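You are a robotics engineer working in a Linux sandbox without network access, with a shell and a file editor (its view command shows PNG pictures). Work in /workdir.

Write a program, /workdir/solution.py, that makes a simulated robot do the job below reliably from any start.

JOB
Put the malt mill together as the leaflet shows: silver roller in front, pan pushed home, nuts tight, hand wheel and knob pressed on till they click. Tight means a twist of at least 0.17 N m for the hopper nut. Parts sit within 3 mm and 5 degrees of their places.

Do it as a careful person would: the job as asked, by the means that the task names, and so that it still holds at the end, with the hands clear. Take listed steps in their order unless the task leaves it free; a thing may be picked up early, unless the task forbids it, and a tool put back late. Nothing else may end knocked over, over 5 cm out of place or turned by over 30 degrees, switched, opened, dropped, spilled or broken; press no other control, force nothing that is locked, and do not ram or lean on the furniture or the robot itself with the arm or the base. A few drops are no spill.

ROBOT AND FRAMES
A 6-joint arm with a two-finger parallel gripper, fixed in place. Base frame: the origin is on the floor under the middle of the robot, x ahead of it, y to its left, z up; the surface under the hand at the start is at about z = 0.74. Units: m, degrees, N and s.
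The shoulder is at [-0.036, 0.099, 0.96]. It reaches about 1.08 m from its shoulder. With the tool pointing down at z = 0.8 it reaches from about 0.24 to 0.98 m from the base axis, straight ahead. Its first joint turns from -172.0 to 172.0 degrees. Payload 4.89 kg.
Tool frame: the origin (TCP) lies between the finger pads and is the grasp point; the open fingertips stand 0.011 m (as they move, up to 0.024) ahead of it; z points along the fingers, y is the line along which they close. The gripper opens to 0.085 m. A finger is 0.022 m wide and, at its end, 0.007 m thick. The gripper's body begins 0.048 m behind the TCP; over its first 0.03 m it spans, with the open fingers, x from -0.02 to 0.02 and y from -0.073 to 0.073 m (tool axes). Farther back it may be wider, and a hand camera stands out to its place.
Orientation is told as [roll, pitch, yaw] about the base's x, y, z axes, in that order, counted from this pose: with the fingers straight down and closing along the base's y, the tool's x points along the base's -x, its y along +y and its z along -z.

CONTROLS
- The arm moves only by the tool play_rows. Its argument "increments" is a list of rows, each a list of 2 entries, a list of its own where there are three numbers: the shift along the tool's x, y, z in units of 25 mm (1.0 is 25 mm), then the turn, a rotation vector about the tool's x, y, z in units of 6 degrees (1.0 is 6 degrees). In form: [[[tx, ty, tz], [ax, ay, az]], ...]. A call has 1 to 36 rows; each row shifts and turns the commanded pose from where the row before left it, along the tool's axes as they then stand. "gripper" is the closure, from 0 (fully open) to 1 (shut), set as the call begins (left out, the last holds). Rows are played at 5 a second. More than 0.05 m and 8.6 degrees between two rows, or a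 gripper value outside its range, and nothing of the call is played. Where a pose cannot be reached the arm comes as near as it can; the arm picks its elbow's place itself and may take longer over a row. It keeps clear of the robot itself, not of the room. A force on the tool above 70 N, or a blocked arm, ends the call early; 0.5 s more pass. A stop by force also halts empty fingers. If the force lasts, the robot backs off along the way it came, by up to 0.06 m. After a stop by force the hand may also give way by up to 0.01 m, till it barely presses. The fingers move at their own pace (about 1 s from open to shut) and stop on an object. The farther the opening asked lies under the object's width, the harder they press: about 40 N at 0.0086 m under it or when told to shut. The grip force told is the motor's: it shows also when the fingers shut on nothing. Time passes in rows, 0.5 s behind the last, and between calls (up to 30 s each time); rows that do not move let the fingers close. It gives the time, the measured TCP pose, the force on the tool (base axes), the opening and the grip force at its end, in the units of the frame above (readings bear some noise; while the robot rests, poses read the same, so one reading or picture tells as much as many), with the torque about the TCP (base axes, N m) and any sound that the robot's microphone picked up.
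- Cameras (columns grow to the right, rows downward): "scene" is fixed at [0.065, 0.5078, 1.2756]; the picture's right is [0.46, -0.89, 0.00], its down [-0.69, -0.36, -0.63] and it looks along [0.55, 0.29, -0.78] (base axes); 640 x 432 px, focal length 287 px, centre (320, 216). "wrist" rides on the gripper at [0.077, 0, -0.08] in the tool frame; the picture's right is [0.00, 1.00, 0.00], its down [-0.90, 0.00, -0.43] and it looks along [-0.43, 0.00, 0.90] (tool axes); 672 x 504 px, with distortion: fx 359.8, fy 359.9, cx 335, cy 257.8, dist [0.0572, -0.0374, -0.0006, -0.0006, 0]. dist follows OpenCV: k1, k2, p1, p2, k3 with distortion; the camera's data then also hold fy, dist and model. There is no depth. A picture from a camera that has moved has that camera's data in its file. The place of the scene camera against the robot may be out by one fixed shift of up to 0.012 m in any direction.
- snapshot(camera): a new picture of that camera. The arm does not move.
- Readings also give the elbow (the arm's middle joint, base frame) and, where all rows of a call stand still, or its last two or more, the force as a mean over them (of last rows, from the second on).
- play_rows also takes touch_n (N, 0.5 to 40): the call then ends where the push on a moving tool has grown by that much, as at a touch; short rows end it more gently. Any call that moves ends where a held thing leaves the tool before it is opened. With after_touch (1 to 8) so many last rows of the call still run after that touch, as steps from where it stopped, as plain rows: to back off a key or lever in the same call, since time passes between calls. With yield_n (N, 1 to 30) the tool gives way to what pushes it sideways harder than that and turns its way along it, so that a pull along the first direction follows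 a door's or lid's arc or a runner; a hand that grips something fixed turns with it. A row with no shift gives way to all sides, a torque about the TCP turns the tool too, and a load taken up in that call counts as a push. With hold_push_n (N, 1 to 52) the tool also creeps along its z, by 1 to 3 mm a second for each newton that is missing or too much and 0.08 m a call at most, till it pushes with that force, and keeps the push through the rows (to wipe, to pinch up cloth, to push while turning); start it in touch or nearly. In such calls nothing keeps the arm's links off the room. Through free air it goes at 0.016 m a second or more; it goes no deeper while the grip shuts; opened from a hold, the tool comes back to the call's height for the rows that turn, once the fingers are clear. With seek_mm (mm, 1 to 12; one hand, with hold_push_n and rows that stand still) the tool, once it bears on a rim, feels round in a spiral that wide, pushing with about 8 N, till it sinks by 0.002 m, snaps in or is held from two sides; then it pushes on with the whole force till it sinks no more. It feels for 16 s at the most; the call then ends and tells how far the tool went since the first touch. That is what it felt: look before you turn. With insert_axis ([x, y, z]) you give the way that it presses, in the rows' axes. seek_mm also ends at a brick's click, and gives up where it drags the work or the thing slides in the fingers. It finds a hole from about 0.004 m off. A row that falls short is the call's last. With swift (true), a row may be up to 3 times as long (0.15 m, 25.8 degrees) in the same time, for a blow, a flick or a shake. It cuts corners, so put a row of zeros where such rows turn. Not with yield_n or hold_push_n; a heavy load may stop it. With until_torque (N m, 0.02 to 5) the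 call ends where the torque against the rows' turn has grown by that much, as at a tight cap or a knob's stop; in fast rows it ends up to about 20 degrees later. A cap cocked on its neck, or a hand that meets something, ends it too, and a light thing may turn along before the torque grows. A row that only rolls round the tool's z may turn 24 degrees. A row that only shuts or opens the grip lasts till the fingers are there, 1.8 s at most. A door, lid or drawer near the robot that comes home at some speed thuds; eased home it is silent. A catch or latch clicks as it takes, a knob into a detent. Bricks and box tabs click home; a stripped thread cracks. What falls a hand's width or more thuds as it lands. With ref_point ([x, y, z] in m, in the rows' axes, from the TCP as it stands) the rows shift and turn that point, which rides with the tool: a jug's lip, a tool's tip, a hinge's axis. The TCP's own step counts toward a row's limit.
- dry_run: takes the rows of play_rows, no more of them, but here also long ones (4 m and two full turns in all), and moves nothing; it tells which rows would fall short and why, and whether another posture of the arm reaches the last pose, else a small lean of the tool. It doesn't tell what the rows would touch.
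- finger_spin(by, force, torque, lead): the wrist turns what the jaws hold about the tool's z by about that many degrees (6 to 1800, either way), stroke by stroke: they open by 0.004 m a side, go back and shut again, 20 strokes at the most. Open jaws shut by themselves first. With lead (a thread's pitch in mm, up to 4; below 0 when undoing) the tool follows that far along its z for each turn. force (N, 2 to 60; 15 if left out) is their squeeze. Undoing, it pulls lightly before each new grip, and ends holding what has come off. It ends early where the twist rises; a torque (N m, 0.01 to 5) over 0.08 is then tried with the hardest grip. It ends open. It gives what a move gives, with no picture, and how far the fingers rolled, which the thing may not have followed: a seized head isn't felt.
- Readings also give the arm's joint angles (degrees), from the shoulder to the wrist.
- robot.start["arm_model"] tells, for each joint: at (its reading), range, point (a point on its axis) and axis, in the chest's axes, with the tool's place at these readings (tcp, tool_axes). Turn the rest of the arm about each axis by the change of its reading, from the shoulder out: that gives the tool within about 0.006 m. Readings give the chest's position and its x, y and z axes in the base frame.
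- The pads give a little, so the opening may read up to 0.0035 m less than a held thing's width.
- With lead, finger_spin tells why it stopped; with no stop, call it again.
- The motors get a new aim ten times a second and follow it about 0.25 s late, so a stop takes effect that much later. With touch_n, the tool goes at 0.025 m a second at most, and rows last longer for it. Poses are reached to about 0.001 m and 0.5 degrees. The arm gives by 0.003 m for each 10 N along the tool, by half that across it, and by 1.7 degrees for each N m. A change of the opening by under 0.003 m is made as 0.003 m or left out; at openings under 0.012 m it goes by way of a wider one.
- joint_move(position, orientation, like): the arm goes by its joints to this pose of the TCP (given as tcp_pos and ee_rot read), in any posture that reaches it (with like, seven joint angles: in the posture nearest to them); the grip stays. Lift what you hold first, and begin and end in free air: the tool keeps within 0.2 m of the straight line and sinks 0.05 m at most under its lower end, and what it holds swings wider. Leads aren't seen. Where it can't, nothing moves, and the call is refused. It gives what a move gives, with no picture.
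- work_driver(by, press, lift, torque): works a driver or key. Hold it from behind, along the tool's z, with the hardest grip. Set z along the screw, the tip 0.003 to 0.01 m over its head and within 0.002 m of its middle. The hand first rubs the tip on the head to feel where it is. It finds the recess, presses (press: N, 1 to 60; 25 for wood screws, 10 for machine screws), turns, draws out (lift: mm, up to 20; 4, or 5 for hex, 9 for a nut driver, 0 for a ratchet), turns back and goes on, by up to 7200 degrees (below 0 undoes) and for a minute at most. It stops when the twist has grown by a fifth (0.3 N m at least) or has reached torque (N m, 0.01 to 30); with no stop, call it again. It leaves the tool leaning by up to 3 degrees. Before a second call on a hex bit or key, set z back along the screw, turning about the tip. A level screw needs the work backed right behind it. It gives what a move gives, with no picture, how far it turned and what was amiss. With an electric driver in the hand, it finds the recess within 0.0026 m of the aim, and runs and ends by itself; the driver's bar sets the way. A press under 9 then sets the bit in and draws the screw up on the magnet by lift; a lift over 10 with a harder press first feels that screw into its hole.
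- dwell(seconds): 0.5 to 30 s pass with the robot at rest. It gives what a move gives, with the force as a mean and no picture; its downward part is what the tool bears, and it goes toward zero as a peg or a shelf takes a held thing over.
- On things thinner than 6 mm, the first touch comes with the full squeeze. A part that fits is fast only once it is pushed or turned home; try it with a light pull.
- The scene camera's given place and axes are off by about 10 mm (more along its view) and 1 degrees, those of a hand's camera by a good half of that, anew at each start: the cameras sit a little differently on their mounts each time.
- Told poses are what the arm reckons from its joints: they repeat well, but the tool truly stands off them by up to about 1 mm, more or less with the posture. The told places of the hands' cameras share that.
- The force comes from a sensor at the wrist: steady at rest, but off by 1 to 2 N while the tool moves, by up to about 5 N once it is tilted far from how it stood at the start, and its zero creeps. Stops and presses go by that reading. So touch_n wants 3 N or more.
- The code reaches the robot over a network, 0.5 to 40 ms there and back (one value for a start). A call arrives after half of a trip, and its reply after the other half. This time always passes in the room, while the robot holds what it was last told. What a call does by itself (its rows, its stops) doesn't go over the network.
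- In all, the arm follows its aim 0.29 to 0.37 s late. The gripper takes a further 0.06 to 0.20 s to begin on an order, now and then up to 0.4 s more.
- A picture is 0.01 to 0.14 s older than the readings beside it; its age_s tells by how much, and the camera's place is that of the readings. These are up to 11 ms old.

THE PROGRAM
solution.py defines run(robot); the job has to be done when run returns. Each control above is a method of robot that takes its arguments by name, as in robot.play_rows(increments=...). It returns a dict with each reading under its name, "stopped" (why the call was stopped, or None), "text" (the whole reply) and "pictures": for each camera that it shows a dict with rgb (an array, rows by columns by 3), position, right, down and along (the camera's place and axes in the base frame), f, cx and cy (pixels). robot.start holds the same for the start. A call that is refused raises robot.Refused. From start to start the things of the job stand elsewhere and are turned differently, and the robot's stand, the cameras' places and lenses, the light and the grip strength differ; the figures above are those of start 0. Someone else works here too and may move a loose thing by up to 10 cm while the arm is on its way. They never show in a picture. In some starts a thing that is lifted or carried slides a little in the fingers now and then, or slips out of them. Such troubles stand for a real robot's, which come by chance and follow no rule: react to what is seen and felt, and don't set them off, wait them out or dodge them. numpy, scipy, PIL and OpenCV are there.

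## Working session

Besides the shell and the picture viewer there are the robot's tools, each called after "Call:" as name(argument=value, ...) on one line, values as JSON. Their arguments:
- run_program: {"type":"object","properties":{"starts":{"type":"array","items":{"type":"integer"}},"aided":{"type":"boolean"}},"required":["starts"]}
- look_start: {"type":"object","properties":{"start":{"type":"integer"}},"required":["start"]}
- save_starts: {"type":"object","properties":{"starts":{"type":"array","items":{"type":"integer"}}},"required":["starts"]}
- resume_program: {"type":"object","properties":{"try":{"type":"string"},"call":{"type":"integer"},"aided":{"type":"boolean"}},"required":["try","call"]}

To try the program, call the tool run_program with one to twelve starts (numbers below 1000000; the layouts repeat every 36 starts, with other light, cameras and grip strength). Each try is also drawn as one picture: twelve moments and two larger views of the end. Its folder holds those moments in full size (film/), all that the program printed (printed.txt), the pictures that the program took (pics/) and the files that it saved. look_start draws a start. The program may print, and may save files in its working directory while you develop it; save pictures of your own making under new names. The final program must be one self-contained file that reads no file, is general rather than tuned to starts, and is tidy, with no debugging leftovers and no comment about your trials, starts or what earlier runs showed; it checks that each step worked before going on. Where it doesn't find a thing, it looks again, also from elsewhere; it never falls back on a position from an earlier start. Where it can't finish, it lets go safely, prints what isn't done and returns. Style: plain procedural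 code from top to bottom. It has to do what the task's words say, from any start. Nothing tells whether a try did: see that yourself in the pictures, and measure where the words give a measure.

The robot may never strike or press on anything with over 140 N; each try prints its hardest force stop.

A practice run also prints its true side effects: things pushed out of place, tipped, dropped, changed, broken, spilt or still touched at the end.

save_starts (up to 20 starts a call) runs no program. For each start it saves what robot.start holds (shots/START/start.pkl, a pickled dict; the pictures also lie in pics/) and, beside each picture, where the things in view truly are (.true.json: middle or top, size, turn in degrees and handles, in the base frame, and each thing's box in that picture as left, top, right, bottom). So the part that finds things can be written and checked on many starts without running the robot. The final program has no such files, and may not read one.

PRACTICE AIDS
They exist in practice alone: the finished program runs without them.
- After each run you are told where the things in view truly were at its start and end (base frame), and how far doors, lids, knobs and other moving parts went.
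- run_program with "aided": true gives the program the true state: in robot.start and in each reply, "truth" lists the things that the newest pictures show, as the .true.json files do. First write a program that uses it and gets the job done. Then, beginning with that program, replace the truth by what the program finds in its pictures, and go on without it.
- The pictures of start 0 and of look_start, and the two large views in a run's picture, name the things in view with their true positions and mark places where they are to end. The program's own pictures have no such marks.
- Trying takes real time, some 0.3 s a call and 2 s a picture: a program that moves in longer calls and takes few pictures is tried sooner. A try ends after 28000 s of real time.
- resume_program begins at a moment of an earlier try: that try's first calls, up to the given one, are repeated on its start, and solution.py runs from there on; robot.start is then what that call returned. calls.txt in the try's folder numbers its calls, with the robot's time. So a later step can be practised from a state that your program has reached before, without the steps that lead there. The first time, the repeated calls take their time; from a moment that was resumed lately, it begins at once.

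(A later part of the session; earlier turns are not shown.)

```bash
cd /workdir; cat dev/src/50_find.py dev/src/52_stray.py
```

```text
# ---------------------------------------------------------------- finding things

CELL = 4 * MM
LAYERS = np.array([0, 5, 12, 21, 30, 42, 58, 74, 95, 113]) * MM


def ramp(values, low, high):
    return np.clip((values - low) / (high - low), 0, 1)


def tints(view):
    """Logarithms of red over green, of blue over green and of green."""
    red, green, blue = np.log(cv2.blur(view.smooth, (3, 3)) + 4).transpose(2, 0, 1)
    return red - green, blue - green, green


def largest_patch(mask):
    labels, count = ndimage.label(ndimage.binary_opening(mask, iterations=2))
    return labels == 1 + np.argmax(np.bincount(labels.ravel())[1:]) if count else labels > 0


def green_spot(view):
    """Where the largest green patch of a picture stands on the table, or None."""
    redness, blueness, _ = tints(view)
    rows, columns = np.nonzero(largest_patch((redness < -0.3) & (blueness < 0.03)))
    if len(rows) < 300:
        return None
    spot = on_table(view, np.c_[columns.mean(), rows.mean()], 0.06)[0]
    return spot if outward(spot)[1] < 1.1 else None


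def table_tint(view, spot):
    """The median tint of the table round a spot."""
    points = np.vstack([ring(radius, shift(*spot[:2], TABLE_HEIGHT))[0] for radius in (0.12, 0.15, 0.18, 0.21)])
    pixels = project(view, points)
    return np.median(sample(np.dstack(tints(view)[:2]), pixels[in_picture(view, pixels), None])[:, 0], axis=0)


def on_table(view, pixels, z=0.0):
    """Where the lines of sight through pixels come down to a height over the table."""
    rays = np.c_[(pixels - view.centre) / view.focal, np.ones(len(pixels))] @ view.pose[:3, :3].T
    return view.pose[:3, 3] + rays * (now.table + z - view.pose[2, 3]) / np.minimum(rays[:, 2:], -0.01)


def colour_maps(view, masked):
    """How much each pixel looks like each of the colours, and last whether it counts at all."""
    redness, blueness, light = tints(view)
    u, v = redness - now.tint[0], blueness - now.tint[1]
    shown = ~silhouette(view, view.hand + masked, 3)
    if now.outline is not None:
        coarse = np.mgrid[1.5:shown.shape[1]:4, 1.5:shown.shape[0]:4].T
        inside = inside_by(now.outline, on_table(view, coarse.reshape(-1, 2))).reshape(coarse.shape[:2])
        shown &= cv2.resize(inside, shown.shape[::-1]) > 0
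    like_table = 1 - ramp(np.hypot(u, v), 0.07, 0.12)
    light = light - np.median(light[like_table > 0.5] if like_table.max() > 0.5 else light)
    green = ramp(-u, 0.12, 0.25) * ramp(-v, 0.08, 0.18)
    red = ramp(u, 0.3, 0.42) * ramp(u + v, 0.0, 0.15)
    yellow = ramp(-v, 0.28, 0.42) * ramp(u, 0.0, 0.1) * (1 - red)
    grey = (1 - green) * (1 - red) * (1 - yellow)
    pale = grey * np.maximum(1 - like_table, ramp(light, 0.2, 0.4)) * ramp(light, -1.1, -0.6)
    black = grey * np.maximum((1 - like_table) * ramp(-light, 0.15, 0.5), ramp(-light, 0.8, 1.1))
    table = like_table * (1 - black) * (1 - pale)
    slope = np.linalg.norm(cv2.morphologyEx(view.smooth, cv2.MORPH_GRADIENT, np.ones((3, 3))), axis=2)
    edge = cv2.blur(cv2.dilate(ramp(slope - 6 * view.noise, 8, 45), np.ones((3, 3))), (3, 3))
    maps = np.dstack([table, green, yellow, red, pale, black, edge, 1 - table, np.ones_like(u)])
    doubtful = pale * black * silhouette(view, mill())
    return (maps * (shown * (1 - doubtful))[..., None]).astype(np.float32)


def make_chart(views, centre, reach, layers=LAYERS, masked=()):
    """The views' mean colours in layers of cells over the table, and where any view shows it bare."""
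    steps = np.arange(-reach, reach, CELL)
    cells = np.dstack(np.meshgrid(centre[0] + steps, centre[1] + steps, now.table, indexing='ij'))
    total = np.zeros((len(layers), *cells.shape[:2], len(COLOURS) + 1), np.float32)
    bare = np.zeros(cells.shape[:2], np.float32)
    for view in views:
        colours = colour_maps(view, list(masked))
        for k, z in enumerate(layers):
            pixels = project(view, cells.reshape(-1, 3) + z * EZ).reshape(*bare.shape, 2).astype(np.float32)
            layer = cv2.remap(colours, pixels, None, cv2.INTER_NEAREST)
            total[k] += layer
            bare = bare if k else np.maximum(bare, layer[..., 0])
    for layer in total:
        layer[..., :-1] /= np.maximum(layer[..., -1:], 1)
    return SimpleNamespace(cells=cells, bare=bare, colours=total[..., :-1], witnesses=total[..., -1])


def note_table(views, centre):
    """Note the table's outline, and the room that it and the robot's stand leave the arm."""
    now.outline = None
    chart = make_chart(views, centre, 0.9, [0.0])
    points = chart.cells[largest_patch(chart.bare > 0.6)][:, :2]
    if len(points) < 500:
        raise Failed('the table is not in view')
    now.outline = ConvexHull(points).equations
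    now.room = ConvexHull(np.vstack([points, ring(0.3, shift(*SHOULDER))[0][:, :2]])).equations


def footprint_rim(part, pose):
    """Points on the table just outside what a part covers."""
    reach = int(np.linalg.norm(part.size) / CELL) + 4
    covered = np.zeros((2 * reach + 1, 2 * reach + 1), np.uint8)
    for body in part.solids:
        corners = (16 * (apply(pose, body.corners)[:, 1::-1] / CELL + reach)).astype(np.int32)
        cv2.fillConvexPoly(covered, cv2.convexHull(corners), 1, shift=4)
    rim = ndimage.distance_transform_edt(covered == 0)
    return (np.argwhere((rim > 0.5) & (rim < 2.5)) - reach) @ np.eye(2, 3) * CELL


def template(thing, rest):
    """Points (x, y, layer, colour, weight) on a thing's faces, on its upper edges and round its foot."""
    part = thing.model
    upper = part.edge[~hidden(part.solids, part.edge, apply(inverse(rest), EZ))]
    groups = [(apply(rest, part.face), part.colour, part.weight), (apply(rest, upper), COLOURS.index('edge'), 1),
              (footprint_rim(part, rest), 0, 1)]
    for points, colour, weight in groups:
        rows = np.column_stack(np.broadcast_arrays(*points.T[:2], np.abs(points[:, 2:] - LAYERS).argmin(axis=1),
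                                                   colour, weight))
        rows = rows[(points[:, 2] < LAYERS[-1] + CELL) & ((points[:, 1] < 0.04) | (thing.name != 'leaflet'))]
        yield rows[np.unique(np.linspace(0, len(rows) - 1, 90).astype(int))]


def likely_poses(thing, chart):
    """Scores and poses at which a thing's colours and edges fit the chart with bare table round it."""
    size, colours = len(chart.bare), chart.colours.copy()
    colours[0, :, :, 0] = chart.bare
    if now.rest.pose is not None and 'roller' in thing.name:
        beside = depth_outside(now.rest.model.bound, apply(inverse(now.rest.pose), chart.cells.reshape(-1, 3)))
        colours[0, beside.reshape(size, size) < 2 * CELL, 0] = 1
    spots = ndimage.binary_dilation(colours[LAYERS < thing.model.size[2] + CELL, :, :, -1].max(axis=0) > 0.5)
    spots[spots] = inside_by(now.outline, chart.cells[spots]) > 0.2 * min(thing.model.size)
    spots &= ndimage.binary_dilation(chart.bare > 0.5, iterations=24)
    flat, places, found = np.flatnonzero(spots)[:, None], chart.cells[spots], []

    def mean_under(rows, yaw):
        cells = np.round(rows[:, :2] @ turn(EZ, -yaw)[:2, :2] / CELL) @ (size, 1) + rows[:, 2] * size ** 2
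        index = flat * len(COLOURS) + (cells * len(COLOURS) + rows[:, 3]).astype(int)
        return colours.take(index, mode='clip') @ (rows[:, 4] / rows[:, 4].sum()).astype(np.float32)

    for rest in thing.rests if spots.any() else ():
        faces, edges, rim = template(thing, rest)
        for yaw in np.arange(0, 360 / len(upright(thing.alike)), min(15, 1.2 / max(thing.model.size))):
            scores = mean_under(faces, yaw) ** 0.6 * (0.2 + 0.8 * mean_under(edges, yaw)) * mean_under(rim, yaw)
            for _ in range(5):
                best = scores.argmax()
                found.append((scores[best], shift(*places[best]) @ turn(EZ, yaw) @ rest))
                scores[np.linalg.norm(places - places[best], axis=1) < 0.03] = 0
    if thing.name == 'silver roller' and now.rest.pose is not None:  # its colour hardly shows on the rest
        found += [(0.5, now.rest.pose @ way @ at(-10.7, side * 42.5, 6)) for way in HALF_TURNS for side in SIDES]
    return sorted(found, key=lambda item: -item[0])


def overlaps(thing, pose):
    """Whether a thing at a pose would stand where another is known to be."""
    points = apply(pose, thing.model.face)
    return any((depth_outside(other.model.bound, apply(inverse(other.pose), points)) < -MM).mean() > 0.1
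               for other in now.things if other is not thing and other is not now.held and other.pose is not None
               and not ('roller' in thing.name + other.name and 'rest' in (thing.name, other.name)))


def turned_apart(thing, poses, pose):
    """The angles between some poses of a thing and another, up to the thing's symmetry."""
    traces = np.einsum('nij,kij->nk', np.array(poses)[:, :3, :3], (pose @ thing.alike)[:, :3, :3])
    return np.degrees(np.arccos(np.clip((traces.max(axis=1) - 1) / 2, -1, 1)))


def displacement(thing, a, b):
    """How far a thing at one pose sticks out of the space that it takes at another."""
    corners = apply(inverse(b) @ a, np.vstack([body.corners for body in thing.model.solids]))
    return np.min([distance_outside(body, corners) for body in thing.model.solids], axis=0).max()


def scattered(thing, pose, spread, count):
    """Poses scattered round one by a spread of shifts and of turns about the thing's middle."""
    steps = now.chance.normal(size=(count, 6)) * np.r_[spread[:3], np.radians(spread[3:])]
    middle = shift(*apply(pose, thing.model.middle))
    return middle @ np.array([twist(step) for step in steps]) @ inverse(middle) @ pose


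def fit_widely(views, thing, pose, spread):
    """Fit from a pose and, while the edges match poorly, from others round it."""
    best = fit(views, thing.model, pose, spread, others=in_the_way(thing))
    for _ in range(16):
        if best[1] < 0.85:
            start = scattered(thing, best[0], spread, 1)[0]
            found = fit(views, thing.model, start, spread, others=in_the_way(thing))
            best = found if found[1] > best[1] + 0.05 else best
    return best


def best_views(views, thing, pose, count):
    """The views that show most of a thing at a pose."""
    def shown(view):
        share = seen(view, thing.model, pose, thing.model.edge[::5], in_the_way(thing)).mean()
        return share / np.linalg.norm(view.pose[:3, 3] - pose[:3, 3]) ** 0.4
    return sorted(views, key=shown)[-count:]


def identify(thing, views, chart):
    """The upright pose at which a thing's colours and edges match the views best, or None."""
    tried, best = [], (0.0, None)
    for score, pose in likely_poses(thing, chart):
        if len(tried) == 20 or score < 0.1 or best[0] > score + 0.85:
            break
        apart = [np.linalg.norm(apply(pose - old, thing.model.middle)) for old in tried]
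        alike = [way < 0.015 and turned_apart(thing, [old], pose)[0] < 25 for way, old in zip(apart, tried)]
        if any(alike) or sum(way < 0.05 for way in apart) > 4 or overlaps(thing, pose):
            continue
        tried.append(pose)
        pose, share = fit(best_views(views, thing, pose, 3), thing.model, pose, ROUGHLY, (10, 8, 6, 4, 3, 2),
                          in_the_way(thing))
        LOG('      ', thing.name, '%.2f %.2f' % (score, share), _r(pose[:3, 3] / MM, 0), round(heading(pose[:3, 0])))
        if share > 0.4 and score + 1.5 * share > best[0] and not overlaps(thing, pose):
            best = score + 1.5 * share, pose
    if best[1] is None:
        return None
    views = best_views(views, thing, best[1], 4)
    pose = fit(views, thing.model, turned_right(views, thing, best[1]), ROUGHLY, (4, 3), in_the_way(thing))[0]
    return fit(views, thing.model, levelled(thing, pose), ON_TABLE, (3, 2), in_the_way(thing))[0]


def most_upright(thing, pose):
    return max(pose @ thing.alike, key=lambda same: round(same[2, 2], 6))


def levelled(thing, pose):
    """The nearest pose in which a thing stands upright on the table or on the rollers' rest."""
    pose = most_upright(thing, pose)
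    height = min((now.table + rest[2, 3] for rest in thing.rests), key=lambda z: abs(z - pose[2, 3]))
    return shift(*pose[:2, 3], height) @ turn(EZ, heading(pose[:3, 0]))


def odd_share(views, thing, pose):
    """How well the views show those edges of a thing that tell one of its ends from the other."""
    hits = [[0.4] * 8]
    for view in views:
        points, tangents = visible_edges(view, thing.model, pose, in_the_way(thing))
        odd = np.min([depth_outside(body, points * (-1, -1, 1)) for body in thing.model.solids], axis=0) > MM
        if thing.name == 'knob':
            odd = (np.hypot(*points.T[:2]) < 6 * MM) & (unit(apply(inverse(pose), view.pose[:3, 3]))[2] < -0.4)
        if odd.any():
            hits.append(on_edge(view, *measure_edges(view, pose, points[odd], tangents[odd], 2)[2:]))
    return np.concatenate(hits).mean()


def turned_right(views, thing, pose):
    """The pose turned so that the thing's wall, handle, collar or bore is where the views show it."""
    if thing.name == 'knob':
        turns = [np.eye(4), at(z=26) @ turn(EX, 180)]
    elif thing.name == 'hand wheel':
        turns = [turn(EZ, angle) for angle in range(0, 360, 4)]
    else:
        turns = HALF_TURNS if thing.name in ('frame', 'pan', 'black roller', 'silver roller') else [np.eye(4)]
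    LOG('      odd', thing.name, _r([odd_share(views, thing, pose @ t) for t in turns[:2]], 2))
    return max(pose @ np.array(turns), key=lambda turned: odd_share(views, thing, turned))


def find_frame(views, spot):
    """Where the frame stands near a spot, as far as an uncalibrated camera tells; or None."""
    frame = now.frame
    clearest = best_views(views, frame, shift(*spot), 1)
    likely = likely_poses(frame, make_chart(views, spot, 0.26))[:8]
    fits = [fit(clearest, frame.model, pose, UNCALIBRATED, (14, 10, 8, 6, 4, 3)) for _, pose in likely]
    LOG('      frame', [(_r(a[0], 2), _r(b[1], 2)) for a, b in zip(likely, fits)])
    pose, share = max(fits, key=lambda found: found[1], default=(None, 0))
    return shift(*pose[:2, 3], now.table) @ turn(EZ, heading(pose[:3, 0])) if share > 0.4 else None


# ---------------------------------------------------------------- things that lie any way up

GRID = 48
HEIGHTS = np.arange(0.01, 0.24, 0.012)


def lookalikes(thing):
    """Model and pose of those solids of the other things that share a colour with a thing."""
    colours = ['mixed'] + [body.colour for body in thing.model.solids]
    return [(SimpleNamespace(solids=[body for body in other.solids if body.colour in colours]), pose)
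            for other, pose in in_the_way(thing)]


def stray_spots(thing, views, centre, reach):
    """The middles of the patches in a thing's main colour that no other thing accounts for."""
    chart = make_chart(views, centre, reach, HEIGHTS, lookalikes(thing))
    cells, width = chart.cells, np.median(thing.model.size)
    match = chart.colours[..., COLOURS.index(thing.model.solids[0].colour)] ** 2 * np.minimum(chart.witnesses / 2, 1)
    match = ndimage.gaussian_filter(match, 0.3 * width / np.array([0.012, CELL, CELL]), mode='nearest')
    beside_mill = np.linalg.norm(cells - now.frame.pose[:3, 3], axis=2) > 0.12
    match[(HEIGHTS > width / 2 + 0.02)[:, None, None] & beside_mill] = 0
    spots, least = [], max(0.3 * match.max(), 0.04)
    while len(spots) < 6 and match.max() > least:
        index, row, column = np.unravel_index(match.argmax(), match.shape)
        spots.append(cells[row, column] + HEIGHTS[index] * EZ)
        LOG('      stray', thing.name, _r(spots[-1] / MM, 0), '%.2f' % match.max())
        for layer, z in zip(match, HEIGHTS):
            layer[np.linalg.norm(cells + z * EZ - spots[-1], axis=2) < 0.03 + max(thing.model.size) / 2] = 0
    return spots


def patch_round(view, thing, spot):
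    """A coarse window of a view round a spot: where it shows a thing's colours, and where it counts."""
    colours = colour_maps(view, lookalikes(thing))
    half = (np.linalg.norm(thing.model.size) / 2 + 0.015) * view.focal[0] / np.linalg.norm(view.pose[:3, 3] - spot)
    corner, cell = project(view, spot[None])[0] - half, 2 * half / GRID
    pixels = (corner + (np.mgrid[:GRID, :GRID].T + 0.5) * cell).astype(np.float32)
    window = cv2.remap(cv2.GaussianBlur(colours, (0, 0), 0.3 * cell), pixels, None, cv2.INTER_NEAREST)
    return SimpleNamespace(view=view, corner=corner, cell=cell, counts=0.3 + 0.7 * window[..., -1].ravel(),
                           shows=window[..., np.unique(thing.model.colour)].sum(axis=2).ravel())


def cover(patches, thing, poses):
    """How well a thing at each of the poses covers the patches' colours and nothing else."""
    placed = thing.model.skin @ poses[:, :3, :3].transpose(0, 2, 1) + poses[:, None, :3, 3]
    both, either = 0.0, 1e-6
    for patch in patches:
        cells = ((project(patch.view, placed.reshape(-1, 3)) - patch.corner) / patch.cell).astype(int)
        covered = np.zeros((len(poses), GRID * GRID), np.float32)
        np.put_along_axis(covered, (cells.clip(0, GRID - 1) @ (1, GRID)).reshape(len(poses), -1), 1, axis=1)
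        both += covered @ patch.shows
        either += covered @ (patch.counts - patch.shows) + patch.shows.sum()
    return both / either


def above_table(thing, poses):
    poses[:, 2, 3] = np.maximum(poses[:, 2, 3], now.table - (poses[:, 2, :3] @ thing.model.corners.T).min(axis=1))
    return poses


def best_cover(patches, thing, pose, scales):
    """Improve a pose's cover by trying others round it, nearer and nearer."""
    for scale in scales:
        spread = scale * np.repeat([0.08 * max(thing.model.size), 12], 3)
        poses = above_table(thing, np.vstack([[pose], scattered(thing, pose, spread, 40)]))
        pose = poses[cover(patches, thing, poses).argmax()]
    return pose


def covering_poses(patches, thing, spot):
    """Poses, turned in all ways, at which a thing covers its colours round a spot."""
    for _ in range(2):
        poses = above_table(thing, scattered(thing, shift(*spot - thing.model.middle), (0, 0, 0, 180, 180, 180), 1200))
        scores = cover(patches, thing, poses)
        spot = apply(best_cover(patches, thing, poses[scores.argmax()], (1.5, 1, 1, 0.5)), thing.model.middle)
    found = []
    while scores.max() > 0 and len(found) < 16:
        found.append(best_cover(patches, thing, poses[scores.argmax()], (0.8, 0.6, 0.4, 0.3, 0.2, 0.1)))
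        scores[turned_apart(thing, poses, poses[scores.argmax()]) < 30] = 0
    return found


def can_rest(thing, pose):
    """Whether a thing at a pose bears on something, and sinks neither into the table nor into the mill."""
    spheres, others = part_spheres(thing.model, pose), [other for other in now.things if other is not thing]
    fixed = [other for other in others if other.on_mill is not None or other.name == 'leaflet']
    height = spheres[:, 2].min() - now.table
    return min(height, distance_to(fixed, spheres)) > -4 * MM and min(height, distance_to(others, spheres)) < 5 * MM


def pose_in(views, thing, spot, guesses=()):
    """The pose that suits the views best, among some guesses and all turns round a spot, and its merit."""
    patches = [patch_round(view, thing, spot) for view in views]

    def merit(found):
        return found[1] + 0.5 * cover(patches, thing, found[0][None])[0] if can_rest(thing, found[0]) else 0.0

    fits = [fit(views, thing.model, pose, ANYHOW, (10, 7, 5, 3, 2), in_the_way(thing))
            for pose in list(guesses) + covering_poses(patches, thing, spot)]
    if not fits:
        return None, 0.0
    best = max(fits, key=merit)
    best = max(best, fit_widely(views, thing, turned_right(views, thing, best[0]), ANYHOW), key=merit)
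    best = fit(views, thing.model, turned_right(views, thing, best[0]), ANYHOW, (3, 2), in_the_way(thing))
    pose = best[0]
    LOG('      poses', thing.name, _r(sorted(map(merit, fits), reverse=True)[:5], 2), '%.2f' % merit(best), _r(apply(inverse(now.frame.pose) @ pose, thing.model.middle) / MM, 0), 'share %.2f' % best[1], 'tilt %.0f' % angle_between(pose[:3, 2], EZ))
    level = levelled(thing, pose)
    if displacement(thing, pose, level) < 3 * MM and turned_apart(thing, [level], pose)[0] < 20:
        pose = fit(views, thing.model, level, ON_TABLE, (3, 2), in_the_way(thing))[0]
    return pose, merit(best)
```

```bash
cd /workdir; cat dev/src/55_survey.py dev/src/60_plan.py dev/src/65_frame.py dev/dbg.py
```

```text
# ---------------------------------------------------------------- looking round

SEARCH_ORDER = ('leaflet', 'pan', 'hand wheel', 'guard', 'lid', 'rest', 'hopper', 'black roller', 'silver roller',
                'keeper', 'knob', 'nut')
OVERVIEW = [(0, 0.5, 0.39), (-20, 0.5, 0.39), (-36, 0.52, 0.39), (-24, 0.72, 0.34), (0, 0.72, 0.34),
            (20, 0.72, 0.34), (36, 0.72, 0.34), (40, 0.52, 0.39), (20, 0.5, 0.39)]
PLAUSIBLE, CONVINCING = 0.6, 0.95
THREE_SIDES = [[(-50, 55), (-30, 45), (-30, 65), (-70, 55)], [(0, 75), (0, 55), (0, 35), (-30, 35)],
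               [(50, 55), (30, 45), (30, 65), (-110, 55)]]
ROUND_THE_FRAME = [(0.35, 0, 60), (0.24, -50, 45), (0.22, -115, 64), (0.25, 0, 30), (0.24, 50, 45), (0.22, 115, 64)]


def look_from(tool):
    """A list with the picture from a tool pose; empty where the arm has no way there."""
    if clearance(tool, FULL_OPENING) < 0.01:
        return []
    try:
        travel(tool)
    except Failed:
        return []
    if now.opening < FULL_OPENING - 5:
        set_fingers(FULL_OPENING)
    return [look()]


def look_at(point, distance, side, dip):
    return look_from(camera_aim(point, distance, outward(point)[0] + side, dip))


def overview(spot, aside=0):
    """Pictures of the whole table from above; they tell the arm how much room it has as it goes."""
    views = []
    for side, radius, height in OVERVIEW:
        views += look_from(polar(outward(spot)[0] + side + aside, radius, now.table + height) @ FINGERS_DOWN)
        if now.tint is None and views:
            now.tint = table_tint(views[0], spot)
        note_table(now.views + views, spot)
    return views


def leave_start():
    """Lift the hand, bringing the arm into the range of joint angles that is used here."""
    high = raised(now.aim, TABLE_HEIGHT + 0.36)
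    if high is None or not move(high):
        raise Failed('the arm cannot leave its start')


def spot_frame():
    """Roughly where the frame is: from the fixed camera, or else by a sweep of the hand's."""
    spot = green_spot(make_view(now.robot.start['pictures']['scene']))
    for side in 0, -35, 35, -70, 70:
        if spot is None:
            views = look_from(polar(outward(now.robot.start['tcp_pos'])[0] + side, 0.5, 1.13) @ FINGERS_DOWN)
            spot = green_spot(views[0]) if views else None
    if spot is None:
        raise Failed('the frame is nowhere to be seen')
    return spot


def identify_loose(views, names=SEARCH_ORDER):
    """Find all the things of these names that are not yet on the mill."""
    loose = [thing for name in names for thing in now.things if thing.name == name and thing.on_mill is None]
    for thing in loose:
        thing.pose = None
    chart = make_chart(views, now.frame.pose[:3, 3], 0.76, masked=mill())
    for thing in loose:
        thing.pose = identify(thing, views, chart)


def survey():
    """Find the frame, calibrate the camera on it and find everything else."""
    leave_start()
    frame, spot = now.frame, spot_frame()
    for aside in 0, 10:
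        now.views += overview(spot, aside)
        frame.pose = find_frame(now.views, spot)
        if frame.pose is not None:
            break
    else:
        raise Failed('the frame was not found')
    calibrate(now.views, (14, 12, 10, 8, 6, 4, 3))
    frame.pose = turned_right(now.views, frame, frame.pose)
    identify_loose(now.views, ['leaflet'])
    for place in ROUND_THE_FRAME:
        now.views += look_at(apply(frame.pose, frame.model.middle), *place)
        calibrate(now.views, (10, 7, 5, 3))
    frame.pose = turned_right(now.views, frame, frame.pose)
    calibrate(now.views, (3, 2, 2))
    note_table(now.views, spot)
    identify_loose(now.views)
    if any(thing.pose is None for thing in now.things):
        identify_loose(now.views + overview(spot, -10))


def views_round(spot, distance):
    """Pictures of a spot from three sides, as far as the arm gets to them."""
    views = []
    for choices in THREE_SIDES:
        views += next(filter(None, (look_at(spot, distance, side, dip) for side, dip in choices)), [])
    return views


def examine(thing, guess):
    """How a thing lies at about a guessed pose, from close views, and the merit of that pose."""
    spot, distance = apply(guess, thing.model.middle), 0.19 + max(thing.model.size) / 2
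    views = views_round(spot, distance)
    if len(views) < 2:
        views += views_round(spot, distance + 0.1)
    return pose_in(views, thing, spot, [guess]) if views else (None, 0.0)


def hints_in(views, thing, centre, reach):
    """The few likeliest poses of a thing round a centre: standing, on its seat or lying anyhow."""
    guesses = [identify(thing, views, make_chart(views, centre, reach, masked=mill()))]
    guesses += [now.frame.pose @ seat for seat in thing.seats[:1]]
    places = [(apply(pose, thing.model.middle), [pose]) for pose in guesses if pose is not None]
    places += [(spot, []) for spot in stray_spots(thing, views, centre, reach)]
    found = [pose_in(best_views(views, thing, shift(*spot), 3), thing, spot, poses) for spot, poses in places]
    hints = []
    for pose, merit in sorted(found, key=lambda result: -result[1]):
        if merit > 0.5 and all(np.linalg.norm(apply(pose - other, thing.model.middle)) > 0.02 for other in hints):
            hints.append(pose)
    return hints[:3]


def search(thing):
    """Find a thing anew: round where it was last known and, while doubt is left, over the whole table."""
    last, thing.pose, best = thing.pose, None, (None, PLAUSIBLE)
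    for aside in [5, -8] if last is None else [None, 5, -8]:
        if aside is None:
            centre, reach = np.r_[last[:2, 3], now.table + 0.03], 0.28
            views = views_round(centre, 0.38)
        else:
            centre, reach = now.frame.pose[:3, 3], 0.76
            views = overview(centre, aside)
            identify_loose(views, [name for name in SEARCH_ORDER[1:] if name != thing.name])
        for hint in hints_in(views, thing, centre, reach) if views else ():
            if best[1] < CONVINCING:
                best = max(best, examine(thing, hint), key=lambda found: found[1])
        if best[1] >= CONVINCING or (best[0] is not None and aside is not None):
            thing.pose = best[0]
            return
    raise Failed('the %s was not found' % thing.name)


def check_mill(view, guide):
    """Refine the mill's place on the frame or on a mounted part; tells whether the view shows it there."""
    pose, share = fit([view], guide.model, guide.pose, ON_TABLE, others=in_the_way(guide))
    if share > 0.4:
        place_frame(pose @ inverse(guide.on_mill))
    return share > 0.4


def find_mill():
    """Make sure of where the mill stands: from its front or, if it is not there, from all round."""
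    frame = now.frame
    views = look_at(apply(frame.pose, frame.model.middle), 0.28, 0, 50)
    if views and check_mill(views[0], frame):
        return
    last, views = frame.pose, views + views_round(frame.pose[:3, 3], 0.38)
    mounted = [thing for thing in now.things if thing.on_mill is not None]
    whole = new_thing('frame', model([moved(body, thing.on_mill) for thing in mounted for body in thing.model.solids]))
    for thing in mounted:
        thing.pose = None
    pose = identify(whole, views, make_chart(views, last[:3, 3], 0.28))
    place_frame(last if pose is None else pose)
    if pose is None:
        raise Failed('the frame was not found again')


# ---------------------------------------------------------------- choosing grasps and places

STAND_OFF = 0.07


def ajar(grasp):
    return min(grasp.width + 8, FULL_OPENING)


def strain(tool):
    """How awkward a tool pose is for the arm: more where it failed before, and infinite out of reach."""
    lean = angle_between(tool[:3, 2], -EZ)
    joints = joints_for(tool) if lean < 66 else None
    if joints is None or joints_for(tool @ shift(z=-STAND_OFF)) is None:
        return np.inf
    mishaps = sum(np.all(np.less(gap(tool, other), (0.025, 25))) for other in now.mishaps)
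    near_limits = max(-96 - joints[0], 0) / 4 + max(30 - joints[2], 0) / 15 + max(abs(joints[4] - 90) - 50, 0) / 15
    return (lean / 45) ** 2 + 0.4 * (joints[5] / 150) ** 2 + near_limits + 0.7 * mishaps


def hand_room(thing, pose, grasp, opening):
    """The clearance of the hand on its way to a grasp of a thing at a pose."""
    room = 0.04
    for back in 0.0, 0.02, 0.045, STAND_OFF:
        hand = hand_model(round(opening)).spheres
        own = distance_to([SimpleNamespace(model=thing.model, pose=shift(z=back) @ inverse(grasp.pose))], hand)
        room = min(room, clearance(pose @ grasp.pose @ shift(z=-back), opening, but=[thing]),
                   0.04 if own > 0.8 * MM else -1.0)
        if room < 0:
            break
    return room


def easiest_pose(thing, poses, grasp, opening):
    """The cost of a grasp at whichever of the thing's poses suits it best, and that pose."""
    costs = [strain(pose @ grasp.pose) for pose in poses]
    best = np.inf, None
    for index in np.argsort(costs):
        if costs[index] >= best[0]:
            break
        room = hand_room(thing, poses[index], grasp, opening)
        cost = costs[index] + max(0.008 - room, 0) / 0.008
        if room > MM and cost < best[0]:
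            best = cost, poses[index]
    return best


def best_grasp(thing, grasps, source, targets):
    """The easiest grasp that takes a thing from a pose to one of the targets, or None."""
    best = None
    for grasp in grasps:
        taking, origin = easiest_pose(thing, source @ thing.alike, grasp, grasp.opening)
        if origin is None or (best is not None and taking + grasp.cost >= best.cost):
            continue
        leaving, goal = easiest_pose(thing, targets, grasp, ajar(grasp))
        if goal is not None and (best is None or taking + leaving + grasp.cost < best.cost):
            best = SimpleNamespace(thing=thing, grasp=grasp, origin=origin, goal=goal,
                                   cost=taking + leaving + grasp.cost)
    return best


# ---------------------------------------------------------------- placing the frame

def frame_places():
    """Poses for the frame with its open front towards the robot, the nearest and handiest first."""
    frame, places = now.frame, []
    for x in np.arange(-0.14, 0.141, 0.02):
        for y in np.arange(-0.14, 0.141, 0.02):
            spot = frame.pose[:3, 3] + (x, y, 0)
            direction, radius = outward(spot)
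            for askew in 0, -15, 15, -30, 30:
                cost = np.hypot(x, y) / 0.05 + (askew / 25) ** 2 + max(radius - 0.7, 0) / 0.025
                pose = shift(*spot) @ turn(EZ, direction + askew - 90)
                if 0.55 < radius < 0.81 and inside_by(now.outline, apply(pose, frame.model.corners)).min() > 0.03:
                    places.append((cost, pose))
    return [pose for _, pose in sorted(places, key=lambda place: place[0])]


def suits_frame(pose, margin):
    """Whether the frame has room at a pose, and the hand can work round it there."""
    frame = now.frame
    others = [thing for thing in now.things if thing is not frame]
    if any(distance_to(others, part_spheres(frame.model, at(z=z) @ pose)) < margin for z in (0, 15, 30)):
        return False
    for part in now.parts:
        ignored = [frame] + ([part] if part.name == 'pan' else now.parts)
        tools = ((pose @ seat @ grasp.pose, grasp) for seat in part.seats for grasp in part.fitting)
        if not any(strain(tool) < 3 and clearance(tool, ajar(grasp), ignored) > 0.006 for tool, grasp in tools):
            return False
    return True


def plan_frame(frame):
    """A move that turns the frame's front towards the robot, or None."""
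    places = frame_places()
    for margin, farthest in (0.03, 0.78), (0.015, 0.78), (0.008, 0.81):
        for pose in places:
            if outward(pose[:3, 3])[1] < farthest and suits_frame(pose, margin):
                plan = best_grasp(frame, frame.fitting, frame.pose, [pose])
                if plan is not None:
                    return plan
    return None


def face_frame(frame):
    """Stand the frame so that its front looks towards the robot, moving parts that crowd it if need be."""
    direction, radius = outward(frame.pose[:3, 3])
    if abs(wrap(heading(frame.pose[:3, 1]) - direction)) < 30 and radius < 0.76 and suits_frame(frame.pose, 0.0):
        return
    found = [part for part in now.parts if part.pose is not None]
    for part in sorted(found, key=lambda part: gap(part.pose, frame.pose)[0]):
        plan = plan_frame(frame)
        if plan is not None:
            take(plan)
            set_down(plan.goal)
            find_mill()
            return
        move_aside(part)
    raise Failed('there is no room to turn the frame')


import pickle as _pk, time as _tm, re as _re
_log=open('log.txt','w',buffering=1); _vf=open('views.pkl','wb')
def LOG(*a): print('%6.1f'%now.reply['time_s'],*a,file=_log)
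def _r(x,n=1): return np.round(np.asarray(x,float),n).tolist()
def _d(a,b):
    d=inverse(a)@b; return _r(np.r_[d[:3,3]/MM,rotation_vector(d)])
def _m(a,b,t):
    m=shift(*t.model.middle); return _d(a@m,b@m)
def _state():
    return dict(calls=now.robot.n,aim=now.aim,tool=now.tool,opening=now.opening,mount=now.mount,zoom=now.zoom,table=now.table,room=now.room,outline=now.outline,tint=now.tint,
        held=None if now.held is None else ([t is now.held for t in now.things].index(True),now.in_hand,now.grasp.pose,now.grasp.width),things=[(t.pose,t.on_mill) for t in now.things])
class _Rob:
    def __init__(s,r): s.r=r; s.start=r.start; s.Refused=r.Refused; s.n=0
    def __getattr__(s,k):
        def f(**a):
            o=getattr(s.r,k)(**a); s.n+=1
            if k=='snapshot':
                p=o['pictures'][a['camera']]
                _pk.dump(dict(_state(),pic={x:y for x,y in p.items() if x!='rgb'},truth=o.get('truth')),_vf); _vf.flush()
                LOG('#%d'%s.n,'look')
            else:
                opts={x:y for x,y in a.items() if x!='increments'}
                extra={x:y for x,y in o.items() if x not in ('stopped','text','time_s','tcp_pos','ee_rot','force','torque','grip_width','finger_force','joint angles','elbow',"joints allow a turn about the tool's z of",'mean force','truth','pictures','chest position','chest axes') and not x.startswith('stop')}
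                if (opts and (set(opts)-{'gripper','until_torque'})) or o.get('stopped') or extra:
                    print('%6.1f'%o['time_s'],'#%d'%s.n,len(a.get('increments',[])),{x:(_r(y,2) if not isinstance(y,bool) else y) for x,y in opts.items()},'F',_r(o['force']),'w',round(o['grip_width']*1e3,1),_short(o.get('stopped')),extra or '',file=_log)
            return o
        return f
_fit=fit
def fit(views,part,pose,spread,*a,**k):
    p,s=_fit(views,part,pose,spread,*a,**k)
    if spread is ON_TABLE and s>0.5:
        t=[t for t in now.things if t.model is part][0]; LOG('   fit',t.name,_m(pose,p,t),'%.2f'%s)
    return p,s
def _wrap(name):
    g=globals()[name]
    def f(*a,**k):
        LOG('>',name,*[x.name for x in a if hasattr(x,'name')],'#%d'%now.robot.n,'cpu %.0f'%_tm.process_time())
        if name in('mount_part','face_frame'): _pk.dump(_state(),open('state_%d.pkl'%now.robot.n,'wb'))
        return g(*a,**k)
    globals()[name]=f
for _n in 'take release set_down line_up mount_part face_frame search find_mill clear_hand plan_shift seek withdraw examine'.split(): _wrap(_n)
_take=take
def take(p):
    if hasattr(p,'place'): LOG('SHIFT',p.thing.name,'w',p.grasp.width if p.grasp.pose is p.grasp.square else -p.grasp.width,'to tilt %.0f'%tilt_of(most_upright(p.thing,p.goal)))
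    _take(p)
_search=search
def search(thing):
    _search(thing)
    LOG('FOUND',thing.name,_r(apply(inverse(now.frame.pose)@thing.pose,thing.model.middle)/MM,0),'tilt %.0f'%tilt_of(most_upright(thing,thing.pose)))
_said=set()
def _short(t):
    if not t: return ''
    k=_re.sub(r'[-\d.]+','',t)
    if k in _said: return t[:18]+t[22:45]
    _said.add(k); return t
def _restore(robot,path):
    now.robot, now.heard, now.held, now.views = robot, '', None, []
    now.frame, now.parts, now.rest = mill_frame(), mill_parts(), new_thing('rest', rest_model(), HALF_TURNS)
    now.things = [now.frame] + now.parts + [now.rest, new_thing('leaflet', leaflet_model())]
    now.chance=np.random.default_rng(0); now.mishaps=[]; read(robot.start); d=_pk.load(open(path,'rb'))
    for k in 'aim mount zoom table room outline tint'.split(): setattr(now,k,d[k])
    for t,(p,o) in zip(now.things,d['things']): t.pose,t.on_mill=p,o
    robot.n=d['calls']
_run=run
def run(robot):
    _run(_Rob(robot))
    LOG('END cpu %.0f'%_tm.process_time(),'#%d'%now.robot.n,'mount',_d(np.eye(4),now.mount),'%.4f %.4f'%(now.zoom,now.table))
```

```bash
cd /workdir; cat dev/src/70_steps.py
```

```text
# ---------------------------------------------------------------- taking and putting down

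def fingers_empty():
    return now.opening < now.grasp.width - 6


def check_hold(view):
    """Follow a slide of the held part in the fingers; the simplest pose that fits the view is taken."""
    held, believed = now.held, now.tool @ now.in_hand
    if fingers_empty():
        raise Failed('the %s slipped out of the fingers' % held.name)
    pose, share = fit([view], held.model, believed, SLIDING, (3, 2, 2), in_the_way(), now.tool)
    LOG('   tight', _m(believed, pose, held), '%.2f' % share)
    for sunk, spread in (0, SLIDING), (4, SLIDING), (8, SLIDING), (12, SLIDING), (None, TILTING):
        if share < 0.8 or sunk is None:
            start = pose if sunk is None else at(z=-sunk) @ believed
            found = fit([view], held.model, start, spread, (12, 8, 6, 4, 3, 2), in_the_way(), now.tool)
            pose, share = found if found[1] > share + 0.1 else (pose, share)
    LOG('   in hand', _m(believed, pose, held), '%.2f' % share)
    if share < 0.3:
        raise Failed('the %s is not in the fingers as it was taken' % held.name)
    if displacement(held, pose, believed) > (0.8 if share > 0.8 else 1.5) * MM:
        now.in_hand = inverse(now.tool) @ pose


def squeezed(in_hand, grasp):
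    """A part's pose in the hand once the pads have centred it and laid it flat."""
    miss = in_hand @ grasp.square
    return shift(miss[0, 3], 0, miss[2, 3]) @ turn(EY, rotation_vector(miss)[1]) @ inverse(grasp.square)


def take(plan):
    """Grasp a thing as planned and lift it a little."""
    thing, grasp = plan.thing, plan.grasp
    thing.pose = plan.origin
    now.tried = [thing.pose @ grasp.pose]
    travel(thing.pose @ grasp.pose @ shift(z=-STAND_OFF), grasp.opening)
    views = [look()]
    pose, share = fit_widely(views, thing, thing.pose, ON_TABLE)
    if share < 0.4:
        raise Failed('the %s is not where it was' % thing.name)
    if odd_share(views, thing, turned_right(views, thing, pose)) > odd_share(views, thing, pose) + 0.3:
        raise Failed('the %s is turned another way' % thing.name)
    thing.pose = pose
    settle(thing.pose @ grasp.pose @ shift(z=-0.04))
    if not feel(0.04 * now.aim[:3, 2], 0.004, 8):
        raise Failed('the fingers met something on their way to the %s' % thing.name)
    if fit([look()], thing.model, thing.pose, ON_TABLE, (4, 3, 2), in_the_way(thing))[1] < 0.35:
        raise Failed('the %s is not between the fingers' % thing.name)
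    set_fingers(grasp.width - 10)
    if abs(now.opening + 1 - grasp.width) > 3.5:
        set_fingers(grasp.opening)
        raise Failed('the fingers missed the %s' % thing.name)
    now.held, now.grasp, now.in_hand = thing, grasp, squeezed(inverse(now.tool) @ thing.pose, grasp)
    if not feel(0.025 * EZ, 0.005, 40 if thing is now.frame else 14) and not fingers_empty():
        release()
        raise Failed('the %s is stuck' % thing.name)
    check_hold(look())


def release():
    """Open the fingers and draw them back."""
    now.held.pose, now.held = now.tool @ now.in_hand, None
    set_fingers(ajar(now.grasp))
    nudge(-STAND_OFF * now.aim[:3, 2], 0.015)


def set_down(goal):
    """Put the held thing on the table."""
    thing, now.tried = now.held, [goal @ inverse(now.in_hand)]
    travel(shift(z=0.03) @ goal @ inverse(now.in_hand))
    feel(-0.038 * EZ, 1.5 * MM, 12 if thing is now.frame else 6)
    if not fingers_empty() and apply(now.tool @ now.in_hand - goal, thing.model.middle)[2] > 0.009:
        raise Failed('there is something in the way of the %s' % thing.name)
    release()
    thing.pose = goal


def clear_hand():
    """Get the hand empty and free: what it still holds goes back to where it was taken."""
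    if now.held is not None and not fingers_empty():
        try:
            return set_down(now.held.pose)
        except Failed:
            if not fingers_empty():
                feel((now.table - now.tool[2, 3]) * EZ, 0.005, 8)
                return release()
    if now.held is not None:
        now.held.pose, now.held = shift(*now.tool[:2, 3] - now.held.pose[:2, 3]) @ now.held.pose, None
    if now.tool[2, 3] < now.table + 0.25:
        feel(-STAND_OFF * now.aim[:3, 2], 0.01, 12)


def free_spots(thing):
    """A few places on the table within easy reach that may have room for a thing, the best first."""
    others = [other for other in now.things if other is not thing]
    radius, spots = np.linalg.norm(thing.model.size[:2]) / 2, []
    for side in range(-60, 61, 3):
        for reach in np.arange(0.48, 0.88, 0.03):
            spot = polar(outward(now.frame.pose[:3, 3])[0] + side, reach, now.table)[:3, 3]
            room = min(distance_to(others, np.array([[*spot, radius + 0.04]])) + 0.04,
                       inside_by(now.outline, spot)[0] - radius - 0.03)
            if room + radius > min(thing.model.size[:2]) / 2 + 0.012:
                cost = np.linalg.norm(spot - thing.pose[:3, 3]) + abs(reach - 0.66) - 6 * room
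                spots.append((cost + 20 * max(0.012 - room, 0), spot))
    chosen = []
    for _, spot in sorted(spots, key=lambda entry: entry[0]):
        if all(np.linalg.norm(spot - other) > 0.06 for other in chosen):
            chosen.append(spot)
    return chosen[:8]


def has_room(thing, pose):
    """Whether a thing at a pose keeps off the others and off the table's edge."""
    spheres, others = part_spheres(thing.model, pose), [other for other in now.things if other is not thing]
    return distance_to(others, spheres) > 0.01 and inside_by(now.outline, spheres).min() > 0.025


def tilt_of(pose):
    return angle_between(pose[:3, 2], EZ)


def put_on_table(part, pose):
    """The pose shifted so that the part touches the table with its middle over the origin."""
    pose = shift(*-apply(pose, part.model.middle)) @ pose
    return shift(z=now.table - apply(pose, part.model.corners)[:, 2].min()) @ pose


def toppled(part, pose):
    """How a part comes to rest that is let go at a pose."""
    from_centre = part.model.corners - part.model.face.mean(axis=0)
    for step in np.r_[[3.0] * 40, 0.8 ** np.arange(-4, 12)]:
        corners = from_centre @ pose[:3, :3].T
        pose = turn(unit(np.cross(corners[corners[:, 2].argmin()], EZ)), step) @ pose
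    pose = most_upright(part, pose)
    return put_on_table(part, levelled(part, pose) if tilt_of(pose) < 8 else pose)


def straighter(part, pose):
    """Pairs of a pose in which to let go of a part and the more upright one that it topples to."""
    tilt, found = tilt_of(pose), []
    for side in [heading(pose[:3, 2])] if tilt < 170 else heading(pose[:3, 0]) + np.arange(0, 360, 45):
        axis = turn(EZ, side)[:3, 1]
        for left in [angle for angle in (0, 15, 30, 45, 60, 75, 90, 100, 110, 120, 135) if angle < tilt]:
            rest = put_on_table(part, turn(axis, left - tilt) @ pose)
            ends = [toppled(part, turn(axis, more) @ rest) for more in (0, 8)]
            if max(map(tilt_of, ends)) <= max(tilt - 25, 1):
                found.append((rest, ends[0]))
    return sorted(found, key=lambda pair: round(tilt_of(pair[1]) / 20) * 1000 + tilt_of(pair[0]))


def keep_off_table(tools, opening):
    """Which of the tool poses lean little enough and keep the hand off the table."""
    hand = hand_model(round(opening)).spheres
    lowest = tools[:, 2, 3] + (tools[:, 2, :3] @ hand[:, :3].T - hand[:, 3]).min(axis=1)
    return (lowest > now.table + 1.2 * MM) & (tools[:, 2, 2] < -0.41)


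def askew(grasps, count):
    """Grasps that come at a part a little askew, so that the closing pads turn it square."""
    for index in now.chance.integers(len(grasps), size=count):
        grasp, step = grasps[index], now.chance.normal(size=6)
        pads = at(z=fingertip(grasp.width) - 5)
        miss = pads @ twist(step * (3 * MM, 3 * MM, MM, 0.25, 0.1, 0.25)) @ inverse(pads)
        yield SimpleNamespace(pose=grasp.pose @ miss, square=grasp.pose, width=grasp.width, cost=step @ step / 3,
                              opening=min(grasp.width + now.chance.uniform(5, 18), FULL_OPENING))


def holds_for(part, grasps, pose, rest):
    """The holds (cost, grasp, origin) on a part at a pose with which it could be put down at rest."""
    origins = pose @ part.alike
    for grasp in grasps:
        free = keep_off_table(origins @ grasp.pose, grasp.opening)
        free &= keep_off_table(rest @ part.alike @ grasp.square, grasp.opening)
        cost, origin = easiest_pose(part, origins[free], grasp, grasp.opening)
        if origin is not None:
            yield cost + grasp.cost, grasp, origin


def can_go_on(part, pose, seats):
    """Whether a part at a pose can be taken for fitting or be set straighter."""
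    if tilt_of(pose) < 1:
        return not seats or best_grasp(part, part.fitting, pose, seats) is not None
    return any(any(holds_for(part, part.shifting, pose, rest)) for rest, _ in straighter(part, pose))


def shifts(part, grasps, lying, rest):
    """Plans that put a part down at rest on a free spot, each with the shift and turn that take it there."""
    holds = sorted(holds_for(part, grasps, lying, rest), key=lambda hold: hold[0])[:12]
    for spot in free_spots(part) if holds else ():
        plans = []
        for place in (shift(*spot[:2]) @ turn(EZ, yaw) for yaw in range(0, 360, 30)):
            for cost, grasp, origin in holds if has_room(part, place @ rest) else ():
                goal = place @ rest @ inverse(lying) @ origin
                plans.append(SimpleNamespace(thing=part, grasp=grasp, origin=origin, goal=goal, place=place,
                                             cost=cost + strain(goal @ grasp.square)))
        offered = []
        for plan in sorted(plans, key=lambda plan: plan.cost):
            if plan.cost < np.inf and not any(plan.place is place for place in offered) and \
                    hand_room(part, plan.goal, SimpleNamespace(pose=plan.grasp.square), ajar(plan.grasp)) > MM:
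                offered.append(plan.place)
                yield plan


def plan_shift(part, seats=()):
    """A move that brings a part nearer to being taken for fitting: upright, in free space and in reach."""
    lying, fallback = most_upright(part, part.pose), None
    for rest, end in straighter(part, lying) + [(put_on_table(part, lying), toppled(part, lying))]:
        for plan in shifts(part, part.shifting, lying, rest):
            if can_go_on(part, plan.place @ end, seats):
                return plan
            fallback = fallback or plan
    return fallback


def plan_freeing(part):
    """For a part that is hemmed in: a move of a part beside it, or one with a grasp that is askew."""
    for other in now.parts:
        if other is not part and other.on_mill is None:
            plan = plan_shift(other) if distance_to([other], part_spheres(part.model, part.pose)) < 0.03 else None
            if plan is not None:
                return plan
    grasps = (askew(part.shifting, 12000 // (len(part.alike) + 3)) for _ in range(3))
    return next((plan for some in grasps for plan in shifts(part, some, part.pose, put_on_table(part, part.pose))), None)


def move_aside(part, seats=()):
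    """Put a part on a free spot of the table, as upright as the hand can set it."""
    plan = plan_shift(part, seats) or plan_freeing(part)
    if plan is None:
        raise Failed('the hand cannot get at the %s' % part.name)
    take(plan)
    set_down(plan.goal)
    search(plan.thing)


def fetch(part):
    """Take a part so that it can be fitted, after moving or righting it if need be; gives its seat."""
    seats = [now.frame.pose @ seat for seat in part.seats]
    for _ in range(6):
        plan = best_grasp(part, part.fitting, part.pose, seats)
        LOG('plan', part.name, None if plan is None else _r(plan.cost, 2))
        if plan is not None:
            take(plan)
            return inverse(now.frame.pose) @ plan.goal
        move_aside(part, seats)
    raise Failed('the %s cannot be taken for fitting' % part.name)
```

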